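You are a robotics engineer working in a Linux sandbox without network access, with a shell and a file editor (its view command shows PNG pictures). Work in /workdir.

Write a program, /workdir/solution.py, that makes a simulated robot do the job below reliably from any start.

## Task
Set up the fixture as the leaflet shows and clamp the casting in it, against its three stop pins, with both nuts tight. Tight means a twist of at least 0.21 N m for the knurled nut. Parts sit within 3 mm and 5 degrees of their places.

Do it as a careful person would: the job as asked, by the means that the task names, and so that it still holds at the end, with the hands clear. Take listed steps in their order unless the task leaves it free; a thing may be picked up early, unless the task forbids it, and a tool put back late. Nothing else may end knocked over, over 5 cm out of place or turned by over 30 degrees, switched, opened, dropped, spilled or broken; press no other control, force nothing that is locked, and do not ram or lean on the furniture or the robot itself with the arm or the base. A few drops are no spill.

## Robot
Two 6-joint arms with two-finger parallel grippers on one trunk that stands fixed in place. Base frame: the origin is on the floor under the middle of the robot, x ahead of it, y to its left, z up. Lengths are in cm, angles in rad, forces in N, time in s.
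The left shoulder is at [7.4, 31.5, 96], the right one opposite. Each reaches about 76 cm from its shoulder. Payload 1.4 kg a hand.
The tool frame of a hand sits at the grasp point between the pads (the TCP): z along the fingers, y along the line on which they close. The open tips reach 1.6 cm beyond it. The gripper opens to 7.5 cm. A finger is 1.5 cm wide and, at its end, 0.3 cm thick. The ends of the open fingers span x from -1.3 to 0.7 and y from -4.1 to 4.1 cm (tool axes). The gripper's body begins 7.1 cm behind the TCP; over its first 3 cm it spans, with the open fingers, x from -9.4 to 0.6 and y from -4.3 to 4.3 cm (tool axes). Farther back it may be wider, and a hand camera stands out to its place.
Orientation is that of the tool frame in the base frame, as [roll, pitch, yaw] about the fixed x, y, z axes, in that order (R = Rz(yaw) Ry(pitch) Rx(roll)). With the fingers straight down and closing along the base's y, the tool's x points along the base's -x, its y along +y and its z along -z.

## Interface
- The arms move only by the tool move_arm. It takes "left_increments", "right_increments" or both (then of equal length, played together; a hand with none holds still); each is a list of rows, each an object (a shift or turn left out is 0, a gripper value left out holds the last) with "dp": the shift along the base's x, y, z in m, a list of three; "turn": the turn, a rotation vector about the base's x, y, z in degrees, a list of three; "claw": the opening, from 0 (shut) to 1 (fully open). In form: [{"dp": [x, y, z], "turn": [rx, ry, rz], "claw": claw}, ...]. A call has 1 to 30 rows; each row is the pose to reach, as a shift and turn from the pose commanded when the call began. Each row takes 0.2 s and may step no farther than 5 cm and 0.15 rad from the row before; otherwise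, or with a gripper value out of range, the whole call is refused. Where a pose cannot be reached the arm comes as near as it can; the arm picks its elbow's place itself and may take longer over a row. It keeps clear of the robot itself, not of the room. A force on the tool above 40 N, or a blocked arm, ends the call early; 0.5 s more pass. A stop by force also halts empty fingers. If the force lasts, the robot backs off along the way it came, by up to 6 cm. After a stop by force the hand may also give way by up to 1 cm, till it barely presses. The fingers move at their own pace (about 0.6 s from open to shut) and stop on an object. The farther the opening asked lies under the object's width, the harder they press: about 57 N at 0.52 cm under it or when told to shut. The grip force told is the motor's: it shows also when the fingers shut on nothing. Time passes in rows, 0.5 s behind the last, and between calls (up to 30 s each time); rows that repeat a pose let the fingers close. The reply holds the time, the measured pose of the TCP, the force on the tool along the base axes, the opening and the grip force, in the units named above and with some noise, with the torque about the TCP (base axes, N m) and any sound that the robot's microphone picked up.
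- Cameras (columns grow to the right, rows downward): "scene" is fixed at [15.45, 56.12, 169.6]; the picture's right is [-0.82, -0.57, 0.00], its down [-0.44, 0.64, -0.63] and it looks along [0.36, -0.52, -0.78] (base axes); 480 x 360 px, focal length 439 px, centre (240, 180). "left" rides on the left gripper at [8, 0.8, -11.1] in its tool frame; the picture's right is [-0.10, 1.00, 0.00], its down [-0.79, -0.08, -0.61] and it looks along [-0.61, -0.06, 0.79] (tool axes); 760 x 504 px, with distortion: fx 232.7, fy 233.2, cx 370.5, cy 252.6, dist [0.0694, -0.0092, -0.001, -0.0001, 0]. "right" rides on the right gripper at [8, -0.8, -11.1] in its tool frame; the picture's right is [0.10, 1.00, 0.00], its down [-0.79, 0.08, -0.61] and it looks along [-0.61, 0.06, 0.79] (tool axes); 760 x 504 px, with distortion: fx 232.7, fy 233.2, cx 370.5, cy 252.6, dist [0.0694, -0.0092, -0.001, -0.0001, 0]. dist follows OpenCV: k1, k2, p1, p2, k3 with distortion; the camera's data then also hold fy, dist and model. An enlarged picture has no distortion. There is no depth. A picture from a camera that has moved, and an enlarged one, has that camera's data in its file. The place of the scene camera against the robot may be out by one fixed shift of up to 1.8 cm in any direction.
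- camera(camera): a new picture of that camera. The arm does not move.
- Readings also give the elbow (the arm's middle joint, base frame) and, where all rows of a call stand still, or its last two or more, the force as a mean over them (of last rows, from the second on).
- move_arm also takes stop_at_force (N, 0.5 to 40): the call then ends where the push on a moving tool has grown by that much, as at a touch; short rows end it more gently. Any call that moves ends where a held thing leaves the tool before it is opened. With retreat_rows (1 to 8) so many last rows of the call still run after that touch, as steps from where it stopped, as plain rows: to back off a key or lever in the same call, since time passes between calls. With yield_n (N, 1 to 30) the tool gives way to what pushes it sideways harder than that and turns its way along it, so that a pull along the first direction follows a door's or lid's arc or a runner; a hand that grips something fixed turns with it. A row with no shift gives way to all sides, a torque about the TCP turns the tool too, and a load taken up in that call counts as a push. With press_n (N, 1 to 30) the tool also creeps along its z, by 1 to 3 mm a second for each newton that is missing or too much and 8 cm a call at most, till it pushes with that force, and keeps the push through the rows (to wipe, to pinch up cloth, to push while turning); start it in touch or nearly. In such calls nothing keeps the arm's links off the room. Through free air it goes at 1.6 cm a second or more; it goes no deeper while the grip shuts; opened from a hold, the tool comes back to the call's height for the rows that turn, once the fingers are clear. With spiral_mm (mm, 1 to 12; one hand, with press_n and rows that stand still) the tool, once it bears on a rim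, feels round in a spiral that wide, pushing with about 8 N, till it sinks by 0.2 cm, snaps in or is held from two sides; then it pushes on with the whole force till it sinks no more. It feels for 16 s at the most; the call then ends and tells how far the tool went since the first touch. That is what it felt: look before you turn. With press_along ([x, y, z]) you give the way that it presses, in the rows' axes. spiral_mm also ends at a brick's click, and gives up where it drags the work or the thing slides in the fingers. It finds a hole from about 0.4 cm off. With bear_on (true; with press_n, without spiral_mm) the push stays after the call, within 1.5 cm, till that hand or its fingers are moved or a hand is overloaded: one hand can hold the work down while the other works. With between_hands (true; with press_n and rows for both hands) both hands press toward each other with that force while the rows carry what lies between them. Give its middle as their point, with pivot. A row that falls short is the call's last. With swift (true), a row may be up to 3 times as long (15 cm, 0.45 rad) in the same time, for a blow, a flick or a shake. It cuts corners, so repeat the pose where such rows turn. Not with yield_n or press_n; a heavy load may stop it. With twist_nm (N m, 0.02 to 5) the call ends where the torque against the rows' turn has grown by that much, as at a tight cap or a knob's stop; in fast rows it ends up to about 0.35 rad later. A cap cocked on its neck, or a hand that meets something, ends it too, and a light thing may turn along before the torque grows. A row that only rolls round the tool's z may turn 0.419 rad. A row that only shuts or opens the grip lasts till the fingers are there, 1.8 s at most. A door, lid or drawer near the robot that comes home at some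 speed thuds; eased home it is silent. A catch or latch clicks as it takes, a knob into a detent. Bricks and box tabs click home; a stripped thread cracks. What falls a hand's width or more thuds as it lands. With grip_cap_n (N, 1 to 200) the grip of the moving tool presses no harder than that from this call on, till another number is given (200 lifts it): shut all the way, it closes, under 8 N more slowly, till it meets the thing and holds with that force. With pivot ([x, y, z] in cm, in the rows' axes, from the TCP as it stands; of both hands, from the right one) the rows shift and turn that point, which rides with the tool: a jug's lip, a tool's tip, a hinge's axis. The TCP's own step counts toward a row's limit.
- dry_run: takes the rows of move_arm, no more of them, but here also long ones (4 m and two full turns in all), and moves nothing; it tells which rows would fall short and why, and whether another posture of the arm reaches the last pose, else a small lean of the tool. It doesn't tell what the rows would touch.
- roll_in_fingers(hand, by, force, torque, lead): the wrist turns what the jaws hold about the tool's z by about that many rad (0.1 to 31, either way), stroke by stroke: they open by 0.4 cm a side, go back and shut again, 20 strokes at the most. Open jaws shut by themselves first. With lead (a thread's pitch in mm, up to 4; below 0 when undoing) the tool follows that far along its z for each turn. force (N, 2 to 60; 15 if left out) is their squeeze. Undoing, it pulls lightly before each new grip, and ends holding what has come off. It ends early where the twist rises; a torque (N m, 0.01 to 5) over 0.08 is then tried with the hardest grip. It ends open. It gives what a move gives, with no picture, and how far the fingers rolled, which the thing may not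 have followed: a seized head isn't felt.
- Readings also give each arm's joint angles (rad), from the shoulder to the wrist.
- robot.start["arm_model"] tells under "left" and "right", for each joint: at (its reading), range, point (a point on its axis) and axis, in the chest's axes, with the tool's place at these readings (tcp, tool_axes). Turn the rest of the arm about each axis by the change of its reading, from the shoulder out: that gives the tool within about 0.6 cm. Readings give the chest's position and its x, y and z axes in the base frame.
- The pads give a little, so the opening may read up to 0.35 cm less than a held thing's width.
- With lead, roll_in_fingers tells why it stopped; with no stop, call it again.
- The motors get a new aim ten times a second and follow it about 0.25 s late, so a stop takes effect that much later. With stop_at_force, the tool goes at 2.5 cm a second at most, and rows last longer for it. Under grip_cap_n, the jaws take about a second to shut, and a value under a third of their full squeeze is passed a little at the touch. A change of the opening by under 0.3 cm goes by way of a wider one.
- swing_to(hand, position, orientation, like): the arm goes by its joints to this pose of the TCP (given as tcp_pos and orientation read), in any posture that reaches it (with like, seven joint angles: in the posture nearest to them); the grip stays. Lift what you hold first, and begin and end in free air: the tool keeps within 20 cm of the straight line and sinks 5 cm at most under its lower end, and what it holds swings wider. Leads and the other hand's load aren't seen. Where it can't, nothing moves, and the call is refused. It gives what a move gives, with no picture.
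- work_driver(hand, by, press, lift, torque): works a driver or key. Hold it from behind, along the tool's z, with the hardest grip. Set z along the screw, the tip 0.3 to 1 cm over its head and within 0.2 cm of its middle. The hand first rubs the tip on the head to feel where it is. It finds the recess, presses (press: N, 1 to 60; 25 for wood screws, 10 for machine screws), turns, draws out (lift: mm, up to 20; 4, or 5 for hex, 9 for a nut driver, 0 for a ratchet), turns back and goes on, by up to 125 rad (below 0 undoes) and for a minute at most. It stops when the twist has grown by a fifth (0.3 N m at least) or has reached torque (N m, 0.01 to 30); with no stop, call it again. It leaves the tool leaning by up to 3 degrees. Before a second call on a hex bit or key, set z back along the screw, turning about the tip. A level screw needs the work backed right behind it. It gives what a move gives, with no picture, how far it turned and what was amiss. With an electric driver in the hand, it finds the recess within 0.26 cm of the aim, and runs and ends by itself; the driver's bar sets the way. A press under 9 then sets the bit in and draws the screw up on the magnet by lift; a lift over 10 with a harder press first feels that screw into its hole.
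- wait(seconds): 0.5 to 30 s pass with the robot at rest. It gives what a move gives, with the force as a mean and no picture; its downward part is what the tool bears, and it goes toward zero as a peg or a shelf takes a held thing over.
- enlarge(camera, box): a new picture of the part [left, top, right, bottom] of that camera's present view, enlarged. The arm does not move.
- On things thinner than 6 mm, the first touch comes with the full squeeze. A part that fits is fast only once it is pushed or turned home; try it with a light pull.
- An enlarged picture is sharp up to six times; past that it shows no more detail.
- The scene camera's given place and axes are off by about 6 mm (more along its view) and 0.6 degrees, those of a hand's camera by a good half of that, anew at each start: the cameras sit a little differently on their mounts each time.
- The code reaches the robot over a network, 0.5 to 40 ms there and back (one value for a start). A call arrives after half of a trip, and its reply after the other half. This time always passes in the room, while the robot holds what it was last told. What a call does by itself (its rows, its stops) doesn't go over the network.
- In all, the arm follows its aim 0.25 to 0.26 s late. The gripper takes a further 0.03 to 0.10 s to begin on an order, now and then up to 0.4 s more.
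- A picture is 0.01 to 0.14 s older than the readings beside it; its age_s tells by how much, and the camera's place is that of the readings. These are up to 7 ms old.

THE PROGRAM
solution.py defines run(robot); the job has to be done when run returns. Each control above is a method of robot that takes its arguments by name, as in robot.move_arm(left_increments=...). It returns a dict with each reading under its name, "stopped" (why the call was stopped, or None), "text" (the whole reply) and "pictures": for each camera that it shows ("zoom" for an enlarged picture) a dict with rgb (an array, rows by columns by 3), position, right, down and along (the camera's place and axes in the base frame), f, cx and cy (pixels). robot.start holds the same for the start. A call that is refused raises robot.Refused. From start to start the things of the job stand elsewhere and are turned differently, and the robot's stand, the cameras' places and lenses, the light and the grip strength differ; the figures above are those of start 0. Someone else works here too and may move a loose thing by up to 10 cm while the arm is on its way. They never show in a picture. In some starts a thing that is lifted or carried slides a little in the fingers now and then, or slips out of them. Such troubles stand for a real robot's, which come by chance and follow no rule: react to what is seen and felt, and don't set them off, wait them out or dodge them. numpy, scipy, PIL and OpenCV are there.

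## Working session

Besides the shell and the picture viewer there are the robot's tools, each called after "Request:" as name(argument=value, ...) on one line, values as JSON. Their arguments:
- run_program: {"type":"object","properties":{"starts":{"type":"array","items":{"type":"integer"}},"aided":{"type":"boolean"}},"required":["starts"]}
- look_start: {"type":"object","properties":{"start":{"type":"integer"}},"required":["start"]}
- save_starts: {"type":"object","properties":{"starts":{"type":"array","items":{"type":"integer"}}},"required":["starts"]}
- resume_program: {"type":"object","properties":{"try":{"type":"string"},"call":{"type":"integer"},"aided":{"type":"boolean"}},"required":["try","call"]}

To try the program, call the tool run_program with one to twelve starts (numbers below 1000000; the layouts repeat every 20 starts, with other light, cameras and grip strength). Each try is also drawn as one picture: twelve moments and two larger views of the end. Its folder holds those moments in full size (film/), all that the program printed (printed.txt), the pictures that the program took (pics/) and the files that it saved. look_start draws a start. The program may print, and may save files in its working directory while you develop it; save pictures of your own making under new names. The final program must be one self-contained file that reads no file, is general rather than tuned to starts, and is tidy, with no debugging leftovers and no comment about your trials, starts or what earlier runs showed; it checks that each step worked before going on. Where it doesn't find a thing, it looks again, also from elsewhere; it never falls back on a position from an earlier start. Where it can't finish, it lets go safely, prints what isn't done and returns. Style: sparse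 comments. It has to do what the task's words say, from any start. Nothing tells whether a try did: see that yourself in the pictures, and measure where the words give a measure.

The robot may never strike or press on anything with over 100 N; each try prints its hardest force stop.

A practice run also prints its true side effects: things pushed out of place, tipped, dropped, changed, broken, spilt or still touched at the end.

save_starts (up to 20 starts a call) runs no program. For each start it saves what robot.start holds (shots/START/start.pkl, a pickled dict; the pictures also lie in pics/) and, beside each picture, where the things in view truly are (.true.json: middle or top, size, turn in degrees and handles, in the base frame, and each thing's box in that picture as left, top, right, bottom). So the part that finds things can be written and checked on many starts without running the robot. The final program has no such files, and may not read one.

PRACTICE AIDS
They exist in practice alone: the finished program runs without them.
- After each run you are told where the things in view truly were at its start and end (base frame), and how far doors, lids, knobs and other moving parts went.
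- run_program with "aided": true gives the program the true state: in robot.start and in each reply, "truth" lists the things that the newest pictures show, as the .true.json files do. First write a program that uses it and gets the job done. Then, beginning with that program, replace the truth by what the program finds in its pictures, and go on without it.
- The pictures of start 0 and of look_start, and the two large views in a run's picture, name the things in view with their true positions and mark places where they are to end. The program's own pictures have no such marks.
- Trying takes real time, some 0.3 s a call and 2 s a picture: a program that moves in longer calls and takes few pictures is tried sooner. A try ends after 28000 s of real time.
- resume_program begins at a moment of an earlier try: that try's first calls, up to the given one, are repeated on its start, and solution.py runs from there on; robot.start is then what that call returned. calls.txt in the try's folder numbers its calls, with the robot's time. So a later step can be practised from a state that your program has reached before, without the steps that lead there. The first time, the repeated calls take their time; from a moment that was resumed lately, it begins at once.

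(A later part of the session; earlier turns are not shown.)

```bash
cd /workdir; sed -n '/STEP far strap/,$p' runs/028_start12/dbg.txt | grep -E 'STEP|HUNT|EXAMINE|MOVE|STOP|DROP|again|grip 0|INSPECT|PLAN' | cut -c1-180 | head -100
```

```text
250 STEP far strap 386.5 671.47
250 PLAN strap [  3.71 -39.00  -0.40] [ 7.00  3.50  2.96] h16 t41 o3.4 m-63.05 h0 t41 o3.4 m0.58 1.35
250 PLAN strap [  3.71 -39.00  -0.40] [-9.00 -6.00  0.00] h16 t14 o4.2 m0.72 h-50 t14 o3.4 m0.55 0.96
252  again strap True 0.85* 0.85 0.47 [-0.60  0.07 -0.66 -0.38  0.01  0.06]
254  again strap True 0.81* [-0.02  0.12  0.01 -0.70 -0.37  0.03]
259   grip 0 2.19 58.1 [-0.05  0.01 -0.01  0.02  0.11  0.00]
268 PLAN strap [-9.47 -5.91  0.06] [ 7.00  3.50  2.96] h-50 t35 o4.2 m0.78 h0 t35 o3.4 m0.63 1.14
271  again strap True 0.92* 0.49 0.31 [ 0.09 -0.11 -0.26 -0.07 -0.73  0.24]
273  again strap True 0.85* [ 0.01 -0.04  0.02 -0.03  0.05  0.14]
277   grip 0 2.18 57.8 [ 0.05 -0.00  0.03 -0.04 -0.12  0.17]
279 DROP strap [-10.24  -5.26   7.97]
284 HUNT strap
293 EXAMINE strap [  5.77 -60.43  -0.86] False 
296 EXAMINE strap [ 15.13 -60.51  -0.90] False 
305 EXAMINE strap [ 11.33 -60.52  -0.92] False 
337 PLAN strap [  3.08 -44.17  -0.40] [ 7.00  3.50  2.96] h-2 t44 o3.4 m-79.43 h0 t44 o3.4 m0.14 0.86
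337 HUNT strap
347 EXAMINE strap [  6.01 -60.44  -0.93] False 
350 EXAMINE strap [ 14.30 -60.20  -0.62] False 
359 EXAMINE strap [  9.37 -60.36  -0.82] False 
368 EXAMINE strap [  0.52 -41.08   3.21] False 
384 EXAMINE strap [  2.99 -60.02  -0.74] False 
397 PLAN strap [  3.08 -44.17  -0.40] [-9.00 -6.00  0.00] h-2 t14 o4.2 m0.76 h-50 t14 o3.4 m0.54 1.19
400  again strap True 0.84* 0.61 0.47 [-0.19  0.13 -0.61 -0.36 -0.23 -0.00]
402  again strap True 0.80* [-0.01  0.08  0.00 -0.12 -0.01 -0.04]
404   grip 0 2.14 57.7 [ 0.00  0.05 -0.01  0.17 -0.02  0.04]
427 HUNT strap
436 EXAMINE strap [  5.34 -59.27  -1.50] False 
439 EXAMINE strap [ 15.35 -59.92  -0.93] False 
448 EXAMINE strap [ 11.23 -59.79  -0.79] False 
470 EXAMINE strap [-10.81  -8.48   3.37] False 
473 EXAMINE strap [  1.62 -60.04  -0.84] False 
495 EXAMINE strap [-11.84  -4.72   1.16] True strap [-15.64  -4.77  -2.28] lean4 yaw43
495 PLAN strap [-15.64  -4.77  -2.28] [ 7.00  3.50  2.96] h43 t35 o4.2 m0.52 h0 t35 o3.4 m0.63 1.01
498  again strap True 0.69 0.89* 0.46 [ 0.05  0.41  0.11  2.76 -2.94  0.84]
500  again strap True 0.91* [ 0.01  0.05  0.01 -0.68 -0.62  0.03]
505   grip 0 2.15 58.0 [-0.00 -0.00  0.00  0.03  0.04 -0.09]
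528 INSPECT strap 0.88 0.88* 0.43 [-0.01  0.00 -0.06  0.08 -0.35 -0.40]
528 STEP near strap 1853.9 3291.26
528 PLAN strap [-9.04 -5.67  0.99] [-7.00  3.50  2.96] h130 t23 o3.4 m-32.17 h0 t23 o4.2 m0.61 1.26
528 MOVE right strap [-9.04 -5.67  0.99] lean0 yaw-50 12.22 grasp 0.60 h-50 t19 l0 o4.2 at0.6 len0 -> [ -8.00 -30.00  -2.00] h0 t19 l0 => lean 0 dir -0 yaw 0
531  again strap True 0.47 0.88* 0.42 [-0.26  0.09 -1.09 -0.01  0.20  0.00]
533  again strap True 0.84* [ 0.04  0.00 -0.04  0.03 -0.47 -0.08]
536   grip 0 2.17 58.3 [-0.05 -0.04  0.01  0.06 -0.09  0.00]
549 EXAMINE strap [ -8.18 -30.01  -1.18] True strap [ -8.04 -30.05  -2.31] lean0 yaw0
549 PLAN strap [ -8.04 -30.05  -2.31] [-9.00 -6.00  0.00] h0 t8 o4.2 m0.80 h110 t8 o4.2 m0.57 0.74
551  again strap True 0.82* 0.41 [ 0.01 -0.05 -0.16 -0.32 -0.72 -0.18]
553  again strap True 0.76* [-0.02 -0.02  0.03 -0.07  0.20  0.02]
556   grip 0 2.13 58.3 [ 0.07 -0.04 -0.01 -0.11 -0.18  0.10]
566 PLAN strap [-8.90 -6.10 -0.13] [-7.00  3.50  2.96] h-70 t14 o3.4 m0.70 h0 t14 o4.2 m0.61 0.93
569  again strap True 0.81* 0.48 0.47 [-0.03 -0.36 -0.10 -0.89  0.14  0.30]
571  again strap True 0.82* [-0.08 -0.05  0.01  0.07 -0.21 -0.09]
575   grip 0 2.16 58.6 [ 0.01  0.00  0.02  0.00 -0.02  0.00]
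577 DROP strap [-8.76 -4.10 10.52]
582 HUNT strap
591 EXAMINE strap [-8.31 -3.61  0.38] True strap [-8.38 -3.56 -0.22] lean1 yaw124
591 PLAN strap [-8.38 -3.56 -0.22] [-7.00  3.50  2.96] h-56 t26 o3.4 m0.64 h0 t26 o4.2 m0.61 0.9
594  again strap True 0.80* 0.56 0.56 [-0.20 -0.25  0.08 -1.24 -0.24 -0.56]
596  again strap True 0.79* [-0.05 -0.07 -0.02 -0.25  0.15 -0.15]
600   grip 0 2.15 57.9 [-0.00 -0.02 -0.00 -0.06  0.01 -0.02]
618 INSPECT strap 0.82* 0.40 0.42 [ 0.02  0.02  0.00  0.01 -0.00  0.18]
618 STEP far washer 2089.3 3686.89
618 PLAN washer [ 1.42 39.51 -0.19] [ 7.00  3.50  4.16] h11 t32 o4.3 m0.80 h-27 t32 o3.5 m0.06 3.65
620  again washer True 0.87* 0.35 0.32 [ 0.00  0.17 -0.07  0.27 -0.05  0.00]
622  again washer True 0.86* [-0.02  0.02 -0.01 -0.07  0.04  0.00]
624   grip 0 2.1 58.7 [-0.01  0.03 -0.01  0.07  0.02  0.05]
626 DROP washer [  8.47  10.48  11.73]
630 HUNT washer
642 EXAMINE washer [  6.45  39.43   0.31] True washer [ 6.62 39.71 -0.14] lean0 yaw-0
642 PLAN washer [ 6.62 39.71 -0.14] [ 7.00  3.50  4.16] h10 t32 o4.3 m-0.17 h-27 t32 o3.5 m0.06 2.4
644  again washer True 0.84* [-0.00 -0.01 -0.00 -0.10  0.22 -0.00]
647   grip 0 2.13 57.9 [-0.00 -0.00 -0.02 -0.02  0.01 -0.00]
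675 INSPECT washer 0.91* 0.39 0.29 [-0.34  0.09  0.21  0.35 -0.47  0.00]
677 INSPECT washer 0.89* 0.24 0.20 [-0.37  0.10  0.09  0.05 -0.27  0.00]
679 INSPECT washer 0.84* 0.39 0.30 [-0.06  0.07 -0.13  0.52 -0.77  0.00]
679 STEP near washer 2215.6 3901.57
679 PLAN washer [ 6.61 39.51 -0.19] [-7.00  3.50  4.16] h10 t23 o4.3 m0.80 h-79 t23 o3.5 m0.18 3.39
681  again washer False 0.20 [ 0.00  0.00  0.00  0.00  0.00  0.00]
684 EXAMINE washer [  6.61  39.51   0.11] False 
684 HUNT washer
696 EXAMINE washer [ 12.66  13.31   0.92] True washer [ 12.07  11.29   0.84] lean38 yaw98
696 MOVE left washer [ 12.07  11.29   0.84] lean38 yaw98 2.6 grasp 0.31 h6 t34 l0 o4.3 at0.3 len0 -> [-8.00 30.00 -2.00] h0 t49 l0 => lean 23 dir 0 yaw 93
698  again washer True 0.55 0.55 0.56* [ 0.22  0.28 -0.39  0.21 -2.59  0.03]
700  again washer False 0.27 [ 0.00  0.00  0.00  0.00  0.00  0.00]
703 EXAMINE washer [ 12.46  11.59   0.69] True washer [ 8.42 10.31 -0.05] lean0 yaw0
703 PLAN washer [ 8.42 10.31 -0.05] [-7.00  3.50  4.16] h-20 t29 o3.5 m0.19 h-79 t29 o3.5 m0.17 4.14
705  again washer True 0.90* 0.37 [-0.04  0.05  0.00 -0.01 -0.02 -0.00]
707  again washer True 0.85* [-0.02  0.03 -0.01  0.08  0.03  0.00]
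709   grip 0 2.12 58.2 [ 0.03 -0.00  0.01 -0.01 -0.03  0.13]
711 DROP washer [  0.34   6.01  11.27]
716 HUNT washer
728 EXAMINE washer [12.84  3.64 -1.13] True washer [ 12.46   6.07   0.76] lean36 yaw99
728 MOVE left washer [ 12.46   6.07   0.76] lean36 yaw99 3.12 grasp -0.60 h-54 t49 l0 o3.3 at0.3 len0 -> [-8.00 30.00 -2.00] h0 t49 l0 => lean 20 dir -0 yaw 146
730  again washer True 0.31 0.54* 0.51 [ 0.21 -0.51 -0.04 -0.13  2.81 -0.11]
732  again washer False 0.37 [ 0.00  0.00  0.00  0.00  0.00  0.00]
741 EXAMINE washer [ 12.85   5.58   0.95] True washer [ 10.17   5.75   3.17] lean36 yaw85
741 MOVE left washer [ 10.17   5.75   3.17] lean36 yaw85 5.08 grasp -0.37 h-11 t34 l0 o4.3 at0.3 len0 -> [-8.00 30.00 -2.00] h0 t49 l0 => lean 21 dir -0 yaw 91
743  again washer True 0.73* 0.72 0.29 [ 0.89  1.09 -0.38 -0.33  1.95  0.16]
745  again washer False 0.27 [ 0.00  0.00  0.00  0.00  0.00  0.00]
748 EXAMINE washer [ 11.25   6.86   3.02] False 
```

```bash
cd /workdir; wc -l src/*; cat dev/mk.sh; cat src/a_base.py src/b_shapes.py
```

```text
  100 src/a_base.py
  173 src/b_shapes.py
  196 src/c_vision.py
  216 src/d_parts.py
  336 src/e_arm.py
  229 src/f_sight.py
  206 src/g_hands.py
  266 src/h_strays.py
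  211 src/i_job.py
 1933 total
#!/bin/bash
# mk.sh [extra files]: builds solution.py
cd /workdir; for f in src/*.py "$@"; do cat $f; echo; echo; done > solution.py
"""Sets up the casting fixture as its leaflet shows and clamps the casting in it.

Lengths are in cm. The world frame is the fixture plate's: its origin lies in the middle of the
plate's face, z points up and x runs from the near stud to the far one.
"""
import functools
import itertools

import cv2
import numpy as np
from scipy.optimize import least_squares
from scipy.spatial import ConvexHull
from scipy.spatial.transform import Rotation

X, Y, Z = np.eye(3)


class Trouble(Exception):
    """A step did not work out."""


class Lost(Trouble):
    """The held thing has left the fingers."""


def vec(*values):
    return np.array(values, float)


def unit(v):
    return v / (np.linalg.norm(v, axis=-1, keepdims=True) + 1e-12)


def norm(v):
    return float(np.linalg.norm(v))


def rot(w):
    return cv2.Rodrigues(np.array(w, float))[0]


def rotvec(matrix):
    return Rotation.from_matrix(matrix).as_rotvec()


def angle_between(a, b):
    return float(np.degrees(np.arccos(np.clip(unit(a) @ unit(b), -1, 1))))


def turn_onto(a, b):
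    """The least turn that takes one direction to another."""
    return unit(np.cross(a, b)) * np.radians(angle_between(a, b))


def frame(*axes):
    return Rotation.from_matrix(np.transpose(axes)).as_matrix()


def yawed(degrees):
    return rot(Z * np.radians(degrees))


def wrap(degrees):
    return (degrees + 180.0) % 360.0 - 180.0


def bearing(v):
    return float(np.degrees(np.arctan2(v[1], v[0])))


class Pose:
    def __init__(self, p=(0, 0, 0), R=np.eye(3)):
        self.p, self.R = np.array(p, float), R

    def __call__(self, points):
        return np.asarray(points, float) @ self.R.T + self.p

    def __mul__(self, other):
        return Pose(self(other.p), self.R @ other.R)

    def inverse(self):
        return Pose(-self.p @ self.R, self.R.T)

    def moved(self, shift, turn=(0, 0, 0)):
        return Pose(self.p + shift, rot(turn) @ self.R)

    def to(self, other):
        """The shift and turn that lead from this pose to the other."""
        return np.r_[other.p - self.p, rotvec(other.R @ self.R.T)]

    def turned_about(self, point, turn):
        return Pose(point + rot(turn) @ (self.p - point), rot(turn) @ self.R)

    @property
    def yaw(self):
        return bearing(self.R[:, 0])

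    @property
    def lean(self):
        return angle_between(self.R[:, 2], Z)
# ---------------------------------------------------------------- shapes

def circle(x, y, radius, count=40):
    angles = np.arange(count) * 2 * np.pi / count
    return np.c_[x + radius * np.cos(angles), y + radius * np.sin(angles)]


def rounded(corners):
    """A polygon from (x, y, radius) corners."""
    points = []
    for before, corner, after in zip(np.roll(corners, 1, 0), np.array(corners), np.roll(corners, -1, 0)):
        a, b = unit(before[:2] - corner[:2]), unit(after[:2] - corner[:2])
        half = np.arccos(a @ b) / 2
        middle = corner[:2] + unit(a + b) * corner[2] / np.sin(half)
        first, last = (corner[:2] + v * corner[2] / np.tan(half) - middle for v in (a, b))
        points += [middle + corner[2] * unit(first + t * (last - first))
                   for t in np.linspace(0, 1, 7 if corner[2] else 1)]
    return np.array(points)


def rectangle(x0, x1, y0, y1, radius=0.0):
    return rounded([(x0, y0, radius), (x1, y0, radius), (x1, y1, radius), (x0, y1, radius)])


def trace(polygon, height, spacing):
    """Points at even steps round a polygon, with their tangents."""
    sides = np.roll(polygon, -1, 0) - polygon
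    lengths = np.linalg.norm(sides, axis=1)
    ends = np.cumsum(lengths)
    count = max(int(ends[-1] / spacing), 14)
    at = (np.arange(count) + 0.5) * ends[-1] / count
    side = np.searchsorted(ends, at)
    tangents = unit(sides[side])
    points = polygon[side] + tangents * (at - ends[side] + lengths[side])[:, None]
    return np.c_[points, np.full(count, height)], np.c_[tangents, np.zeros(count)]


def segment(a, b, spacing):
    count = max(int(norm(b - a) / spacing), 1)
    return a + (b - a) * ((np.arange(count) + 0.5) / count)[:, None], np.tile(unit(b - a), (count, 1))


def joined(curves):
    curves = list(curves) + [(np.zeros((0, 3)), np.zeros((0, 3)))]
    return np.vstack([c[0] for c in curves]), np.vstack([c[1] for c in curves])


class Region:
    """Signed distances to a polygon with holes."""

    def __init__(self, outline, holes=()):
        self.low = outline.min(0) - 1
        self.cell = max(np.ptp(outline, axis=0).max() / 500, 0.015)
        size = ((outline.max(0) + 1 - self.low) / self.cell).astype(int) + 1
        mask = np.zeros(size[::-1], np.uint8)
        for polygon, value in [(outline, 1)] + [(hole, 0) for hole in holes]:
            cv2.fillPoly(mask, [np.round((polygon - self.low) / self.cell * 16).astype(np.int32)], value, shift=4)
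        outside, inside = (cv2.distanceTransform(m, cv2.DIST_L2, 5) for m in (1 - mask, mask))
        self.map = (outside - inside + mask) * self.cell

    def distance(self, u, v):
        u, v = (u - self.low[0]) / self.cell, (v - self.low[1]) / self.cell
        i, j = np.clip(v, 0, self.map.shape[0] - 1), np.clip(u, 0, self.map.shape[1] - 1)
        return self.map[(i + 0.5).astype(int), (j + 0.5).astype(int)] + np.hypot(i - v, j - u) * self.cell


class Lathe:
    """A solid of revolution from its (radius, height) profile, which runs up the outside."""

    def __init__(self, profile, at=(0, 0)):
        self.profile, self.at = np.array(profile, float), vec(*at, 0)
        bore = self.profile.copy()
        bore[bore[:, 0] == 0, 0] = -1
        self.region = Region(bore)
        radius, low, high = self.profile[:, 0].max(), self.profile[:, 1].min(), self.profile[:, 1].max()
        self.bounds = self.at + vec(-radius, -radius, low), self.at + vec(radius, radius, high)

    def distance(self, points):
        points = points - self.at
        return self.region.distance(np.hypot(points[..., 0], points[..., 1]), points[..., 2])

    def edges(self, eye, spacing):
        curves, eye = [], eye - self.at
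        for (r0, z0), (r1, z1) in zip(self.profile, np.roll(self.profile, -1, 0)):
            if r0 > 0:
                curves.append(trace(circle(0, 0, r0, 90), z0, spacing))
            if r0 > 0 and z1 - z0 > 0.2:
                graze = (r0 + (r1 - r0) / (z1 - z0) * (eye[2] - z0)) / max(norm(eye[:2]), 1e-6)
                for side in (1, -1) if abs(graze) < 0.9 else ():
                    out = yawed(bearing(eye) + side * np.degrees(np.arccos(graze)))[:, 0]
                    curves.append(segment(r0 * out + z0 * Z, r1 * out + z1 * Z, spacing / 2))
        points, tangents = joined(curves)
        return points + self.at, tangents


class Prism:
    def __init__(self, outline, low, high, holes=(), marks=()):
        self.outline, self.low, self.high = np.array(outline, float), low, high
        self.drawn = [self.outline, *holes, *marks]
        self.region = Region(self.outline, holes)
        self.bounds = vec(*self.outline.min(0), low), vec(*self.outline.max(0), high)

    def distance(self, points):
        flat = self.region.distance(points[..., 0], points[..., 1])
        upright = np.maximum(self.low - points[..., 2], points[..., 2] - self.high)
        return np.where((flat > 0) & (upright > 0), np.hypot(flat, upright), np.maximum(flat, upright))

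    def edges(self, eye, spacing):
        curves = [trace(polygon, self.high, spacing) for polygon in self.drawn]
        curves.append(trace(self.outline, self.low, spacing * 1.5))
        sides = unit(np.roll(self.outline, -1, 0) - self.outline)
        for corner, a, b in zip(self.outline, sides, np.roll(sides, 1, 0)):
            if a @ b < 0.6:
                curves.append(segment(vec(*corner, self.low), vec(*corner, self.high), spacing))
        return joined(curves)


class Hull:
    def __init__(self, points):
        self.planes = np.unique(ConvexHull(points).equations.round(4), axis=0)
        self.points, self.bounds = points, (points.min(0), points.max(0))

    def distance(self, points):
        return (points @ self.planes[:, :3].T + self.planes[:, 3]).max(-1)


class Body:
    """Solids at a pose."""

    def __init__(self, solids, pose):
        self.solids, self.pose = solids, pose

    def distance(self, points):
        local = self.pose.inverse()(points)
        return np.min([solid.distance(local) for solid in self.solids], 0)

    def corners(self):
        return self.pose([c for solid in self.solids for c in itertools.product(*zip(*solid.bounds))])

    def wires(self):
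        """Points on the body's edges and round its sides."""
        return self.pose(joined(solid.edges(eye, 0.5) for solid in self.solids for eye in (99 * X, 99 * Y))[0])

    def hides(self, points, eye, margin):
        inverse = self.pose.inverse()
        points = inverse(points)
        rays = inverse(eye) - points
        hidden = np.zeros(len(points), bool)
        for solid in self.solids:
            with np.errstate(divide='ignore', invalid='ignore'):
                a, b = (solid.bounds[0] - 0.3 - points) / rays, (solid.bounds[1] + 0.3 - points) / rays
            near, far = np.minimum(a, b).max(1).clip(0), np.maximum(a, b).min(1).clip(None, 1)
            met = np.flatnonzero((near < far) & ~hidden)
            steps = near[met, None] + (far - near)[met, None] * np.linspace(0, 1, 22) ** 1.5
            hidden[met] = solid.distance(points[met, None] + rays[met, None] * steps[..., None]).min(1) < margin
        return hidden

    def edges(self, eye, spacing, others=(), margin=-0.03):
        """The edges that can be seen from the eye, in the body's own frame."""
        local = self.pose.inverse()(eye)
        points, tangents = joined(solid.edges(local, spacing) for solid in self.solids)
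        for body in (self, *others):
            seen = ~body.hides(self.pose(points), eye, -0.025 if body is self else margin)
            points, tangents = points[seen], tangents[seen]
        return points, tangents


def box(low, high):
    return Hull(np.array(list(itertools.product(*zip(low, high))), float))


def box_under(height):
    return Body([box((-90, -90, height - 5), (90, 90, height))], Pose())
```

```bash
cd /workdir; cat src/c_vision.py
```

```text
# ---------------------------------------------------------------- pictures

class View:
    """A picture with the pose of its camera (x right, y down, z along)."""

    def __init__(self, picture, pose):
        self.pose = pose
        self.rgb = picture['rgb']
        self.f = vec(picture['f'], picture.get('fy', picture['f']))
        self.centre = vec(picture['cx'], picture['cy']) - 0.5
        self.dist = picture.get('dist')
        self.size = vec(*self.rgb.shape[1::-1])
        self.bright = np.percentile(self.rgb[::4, ::4], 90)
        self.tone = cv2.GaussianBlur(self.rgb.astype(np.float32) + 40, (0, 0), 0.7)

    def project(self, points, pose=None):
        pose = pose or self.pose
        local = (points - pose.p) @ pose.R
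        xy = local[..., :2] / np.maximum(local[..., 2:], 0.05)
        if self.dist is not None:
            k1, k2, p1, p2 = self.dist[:4]
            x, y = xy[..., 0], xy[..., 1]
            r = np.minimum(x * x + y * y, 4.5)
            s = 1 + k1 * r + k2 * r * r
            xy = np.stack([x * s + 2 * p1 * x * y + p2 * (r + 2 * x * x),
                           y * s + 2 * p2 * x * y + p1 * (r + 2 * y * y)], -1)
        return xy * self.f + self.centre

    def rays(self, pixels):
        xy = (np.asarray(pixels, float).reshape(-1, 2) - self.centre) / self.f
        if self.dist is not None:
            xy = cv2.undistortPointsIter(xy[:, None], np.eye(3), np.array(self.dist, float),
                                         None, None, (3, 20, 1e-9))[:, 0]
        return np.c_[xy, np.ones(len(xy))] @ self.pose.R.T

    def on_plane(self, pixels, height):
        rays = self.rays(pixels)
        return self.pose.p + rays * (height - self.pose.p[2]) / np.minimum(rays[:, 2:], -1e-3)

    def scale(self, point):
        """Pixels per cm at a point."""
        return self.f[0] / max((point - self.pose.p) @ self.pose.R[:, 2], 1.0)

    def shows(self, pixels):
        return ((pixels > 2) & (pixels < self.size - 3)).all(-1)

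    def colour(self, points):
        pixels = self.project(points)
        pixels = pixels[self.shows(pixels)]
        return np.median(sample(self.rgb, pixels[None])[0], 0) if len(pixels) else None


def sample(image, pixels):
    return cv2.remap(image, pixels.astype(np.float32), None, cv2.INTER_LINEAR,
                     borderMode=cv2.BORDER_REPLICATE)


def edge_field(tone, blur, floor=0.012):
    """Edge directions as doubled angles, of length near 1 on an edge of any contrast."""
    gx, gy = (cv2.Sobel(np.log(tone), cv2.CV_32F, a, b) / 8 for a, b in ((1, 0), (0, 1)))
    xx, yy, xy = (gx * gx).mean(2), (gy * gy).mean(2), (gx * gy).mean(2)
    field = np.dstack([xx - yy, 2 * xy]) / (xx + yy + floor ** 2)[..., None]
    return cv2.GaussianBlur(field, (0, 0), blur)


def doubled(normals):
    return np.stack([normals[..., 0] ** 2 - normals[..., 1] ** 2,
                     2 * normals[..., 0] * normals[..., 1]], -1)


def image_normals(view, points, tangents, camera=None):
    pixels = view.project(points, camera)
    along = unit(view.project(points + 0.01 * tangents, camera) - pixels)
    return pixels, along[..., ::-1] * vec(-1, 1)


def agreement(view, field, points, tangents, shifts, camera=None):
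    """How well an enlarged picture's edges agree with a shape's, for each shift of the shape."""
    camera = camera or view.pose
    lens = camera.R @ np.array([[view.f[0], 0, 0], [0, view.f[1], 0], [*view.centre, 1]])
    u, v, depth = (np.float32(a)[:, None] + np.float32(b)
                   for a, b in zip((shifts @ lens).T, ((points - camera.p) @ lens).T))
    depth = np.maximum(depth, 0.1)
    normals = doubled(image_normals(view, points, tangents, camera)[1])
    found = cv2.remap(field, u / depth, v / depth, cv2.INTER_NEAREST)
    return found.reshape(len(shifts), -1) @ np.float32(normals).ravel() / len(points)


def edge_offsets(view, pixels, normals, reach, rising):
    """How far along each normal the likeliest edge lies, and how strong it is."""
    steps = np.arange(-np.ceil(reach) - 1, np.ceil(reach) + 1.1, 0.5)
    line = pixels[:, None] + normals[:, None] * steps[:, None]
    side = normals[:, None, ::-1] * vec(-1, 1)
    profile = sum(sample(view.tone, line + k * side) for k in (-1.2, 0, 1.2)) / 3
    change = profile[:, 2:] - profile[:, :-2]
    slope = np.sqrt((change ** 2).mean(2)) * ~(rising[:, None] & (change.sum(2) < 0))
    before, here, after = slope[:, :-2], slope[:, 1:-1], slope[:, 2:]
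    steps = steps[2:-2]
    contrast = here / profile[:, 2:-2].mean(2)
    merit = np.sqrt(contrast) * ((here >= before) & (here > after)) * np.exp(-0.7 * (steps / reach) ** 2)
    rows, best = np.arange(len(pixels)), merit.argmax(1)
    a, b, c = before[rows, best], here[rows, best], after[rows, best]
    offsets = steps[best] + np.clip(0.25 * (a - c) / np.minimum(a - 2 * b + c, -1e-9), -0.25, 0.25)
    return offsets, contrast[rows, best] * (merit[rows, best] > 0)


class Fit:
    def __init__(self, values, spread, support, count):
        self.values, self.spread, self.support, self.count = values, spread, support, count


def fit_edges(view, model, sigma, reaches, start=None, painted=False):
    """Finds the values for which a model's edges lie on the picture's.

    model(values, frozen) gives the edge points, their tangents, the camera's pose and what it
    needs to give the same points again for values nearby. The values' prior is 0 +- sigma.
    Painted edges lie at height 0 and have their bright side to the right.
    """
    sigma = np.asarray(sigma, float)
    values = np.zeros(len(sigma)) if start is None else np.array(start, float)
    spread, support, count = np.diag(sigma ** 2), 0.0, 0
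    for reach in reaches:
        points, tangents, camera, frozen = model(values, None)
        pixels, normals = image_normals(view, points, tangents, camera)
        keep = view.shows(pixels)
        if keep.sum() < 12:
            return Fit(values, np.diag(sigma ** 2), 0.0, 0)
        pixels, normals = pixels[keep], normals[keep]
        offsets, strength = edge_offsets(view, pixels, normals, reach, painted & (points[keep, 2] == 0))
        slopes = []
        for step in np.diag(sigma * 1e-3):
            points, _, camera, _ = model(values + step, frozen)
            slopes.append(((view.project(points[keep], camera) - pixels) * normals).sum(1) * 1e3)
        slopes = np.array(slopes).T
        trust = np.clip((strength - 0.004) / 0.02, 0, 1)
        change, noise = np.zeros(len(sigma)), max(reach / 4, 0.5)
        for width in (4, 2, 1, 1):
            miss = offsets - slopes @ change
            weight = trust / (1 + (miss / (width * noise)) ** 2) ** 2 / (3 * noise) ** 2
            normal = slopes.T @ (slopes * weight[:, None]) + np.eye(len(sigma))
            change = np.linalg.solve(normal, slopes.T @ (weight * offsets) - values / sigma)
        values = values + change * sigma
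        spread = np.linalg.inv(normal) * np.outer(sigma, sigma)
        agree = (np.abs(offsets - slopes @ change) < max(1.0, reach / 2.5)) & (strength > 0.009)
        support, count = float(agree.mean()), int(agree.sum())
    return Fit(values, spread, support, count)


def camera_pose(picture):
    return Pose(picture['position'], frame(picture['right'], picture['down'], picture['along']))


def reaches(first):
    """Search widths in pixels, from wide to narrow."""
    first = float(np.clip(first, 3, 40))
    return [first, *np.geomspace(first, 1.5, 3 + int(np.log2(first / 1.5) * 1.3))]


def fit_body(view, body, pivot, shifts, turns, others, reach):
    """Fits a body's pose. The columns of shifts and of turns about the pivot are its likely errors."""
    start = body.pose
    spacing = float(np.clip(4 / view.scale(pivot), 0.08, 0.4))

    def posed(values):
        return start.turned_about(pivot, turns @ values[3:]).moved(shifts @ values[:3])

    def model(values, frozen):
        pose = posed(values)
        frozen = frozen or Body(body.solids, pose).edges(view.pose.p, spacing, others, 0.08)
        return pose(frozen[0]), frozen[1] @ pose.R.T, view.pose, frozen

    fit = fit_edges(view, model, np.ones(6), reaches(reach * view.scale(pivot)))
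    fit.pose = posed(fit.values)
    return fit


def likely_poses(view, solids, poses, half, step, others=()):
    """Tries a shape's poses, each shifted about within a level square. The best come first."""
    field = edge_field(view.tone, max(0.55 * step * view.scale(poses[0].p), 0.7))
    tiles = int(np.ceil(half / (25 * step)))
    steps = np.arange(-half / tiles, half / tiles + step / 2, step)
    grid = np.stack(np.meshgrid(steps, steps, [0]), -1).reshape(-1, 3)
    found = []
    for tile in itertools.product(*[np.linspace(-half, half, 2 * tiles + 1)[1::2]] * 2, [0]):
        if not view.shows(view.project(poses[0].p + tile + grid[::7])).any():
            continue
        for pose in (pose.moved(tile) for pose in poses):
            points, tangents = Body(solids, pose).edges(view.pose.p, 3 * step, others)
            if len(points) < 10:
                continue
            some = np.linspace(0, len(points) - 1, min(len(points), 90)).astype(int)
            scores = agreement(view, field, pose(points[some]), tangents[some] @ pose.R.T, grid)
            square = scores.reshape(len(steps), -1)
            peaks = np.flatnonzero((square == cv2.dilate(square, np.ones((7, 7)))) & (square > 0.15))
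            found += [(float(scores[k]), pose, grid[k]) for k in peaks]
    return [pose.moved(shift) for _, pose, shift in sorted(found, key=lambda entry: -entry[0])[:400]]
```

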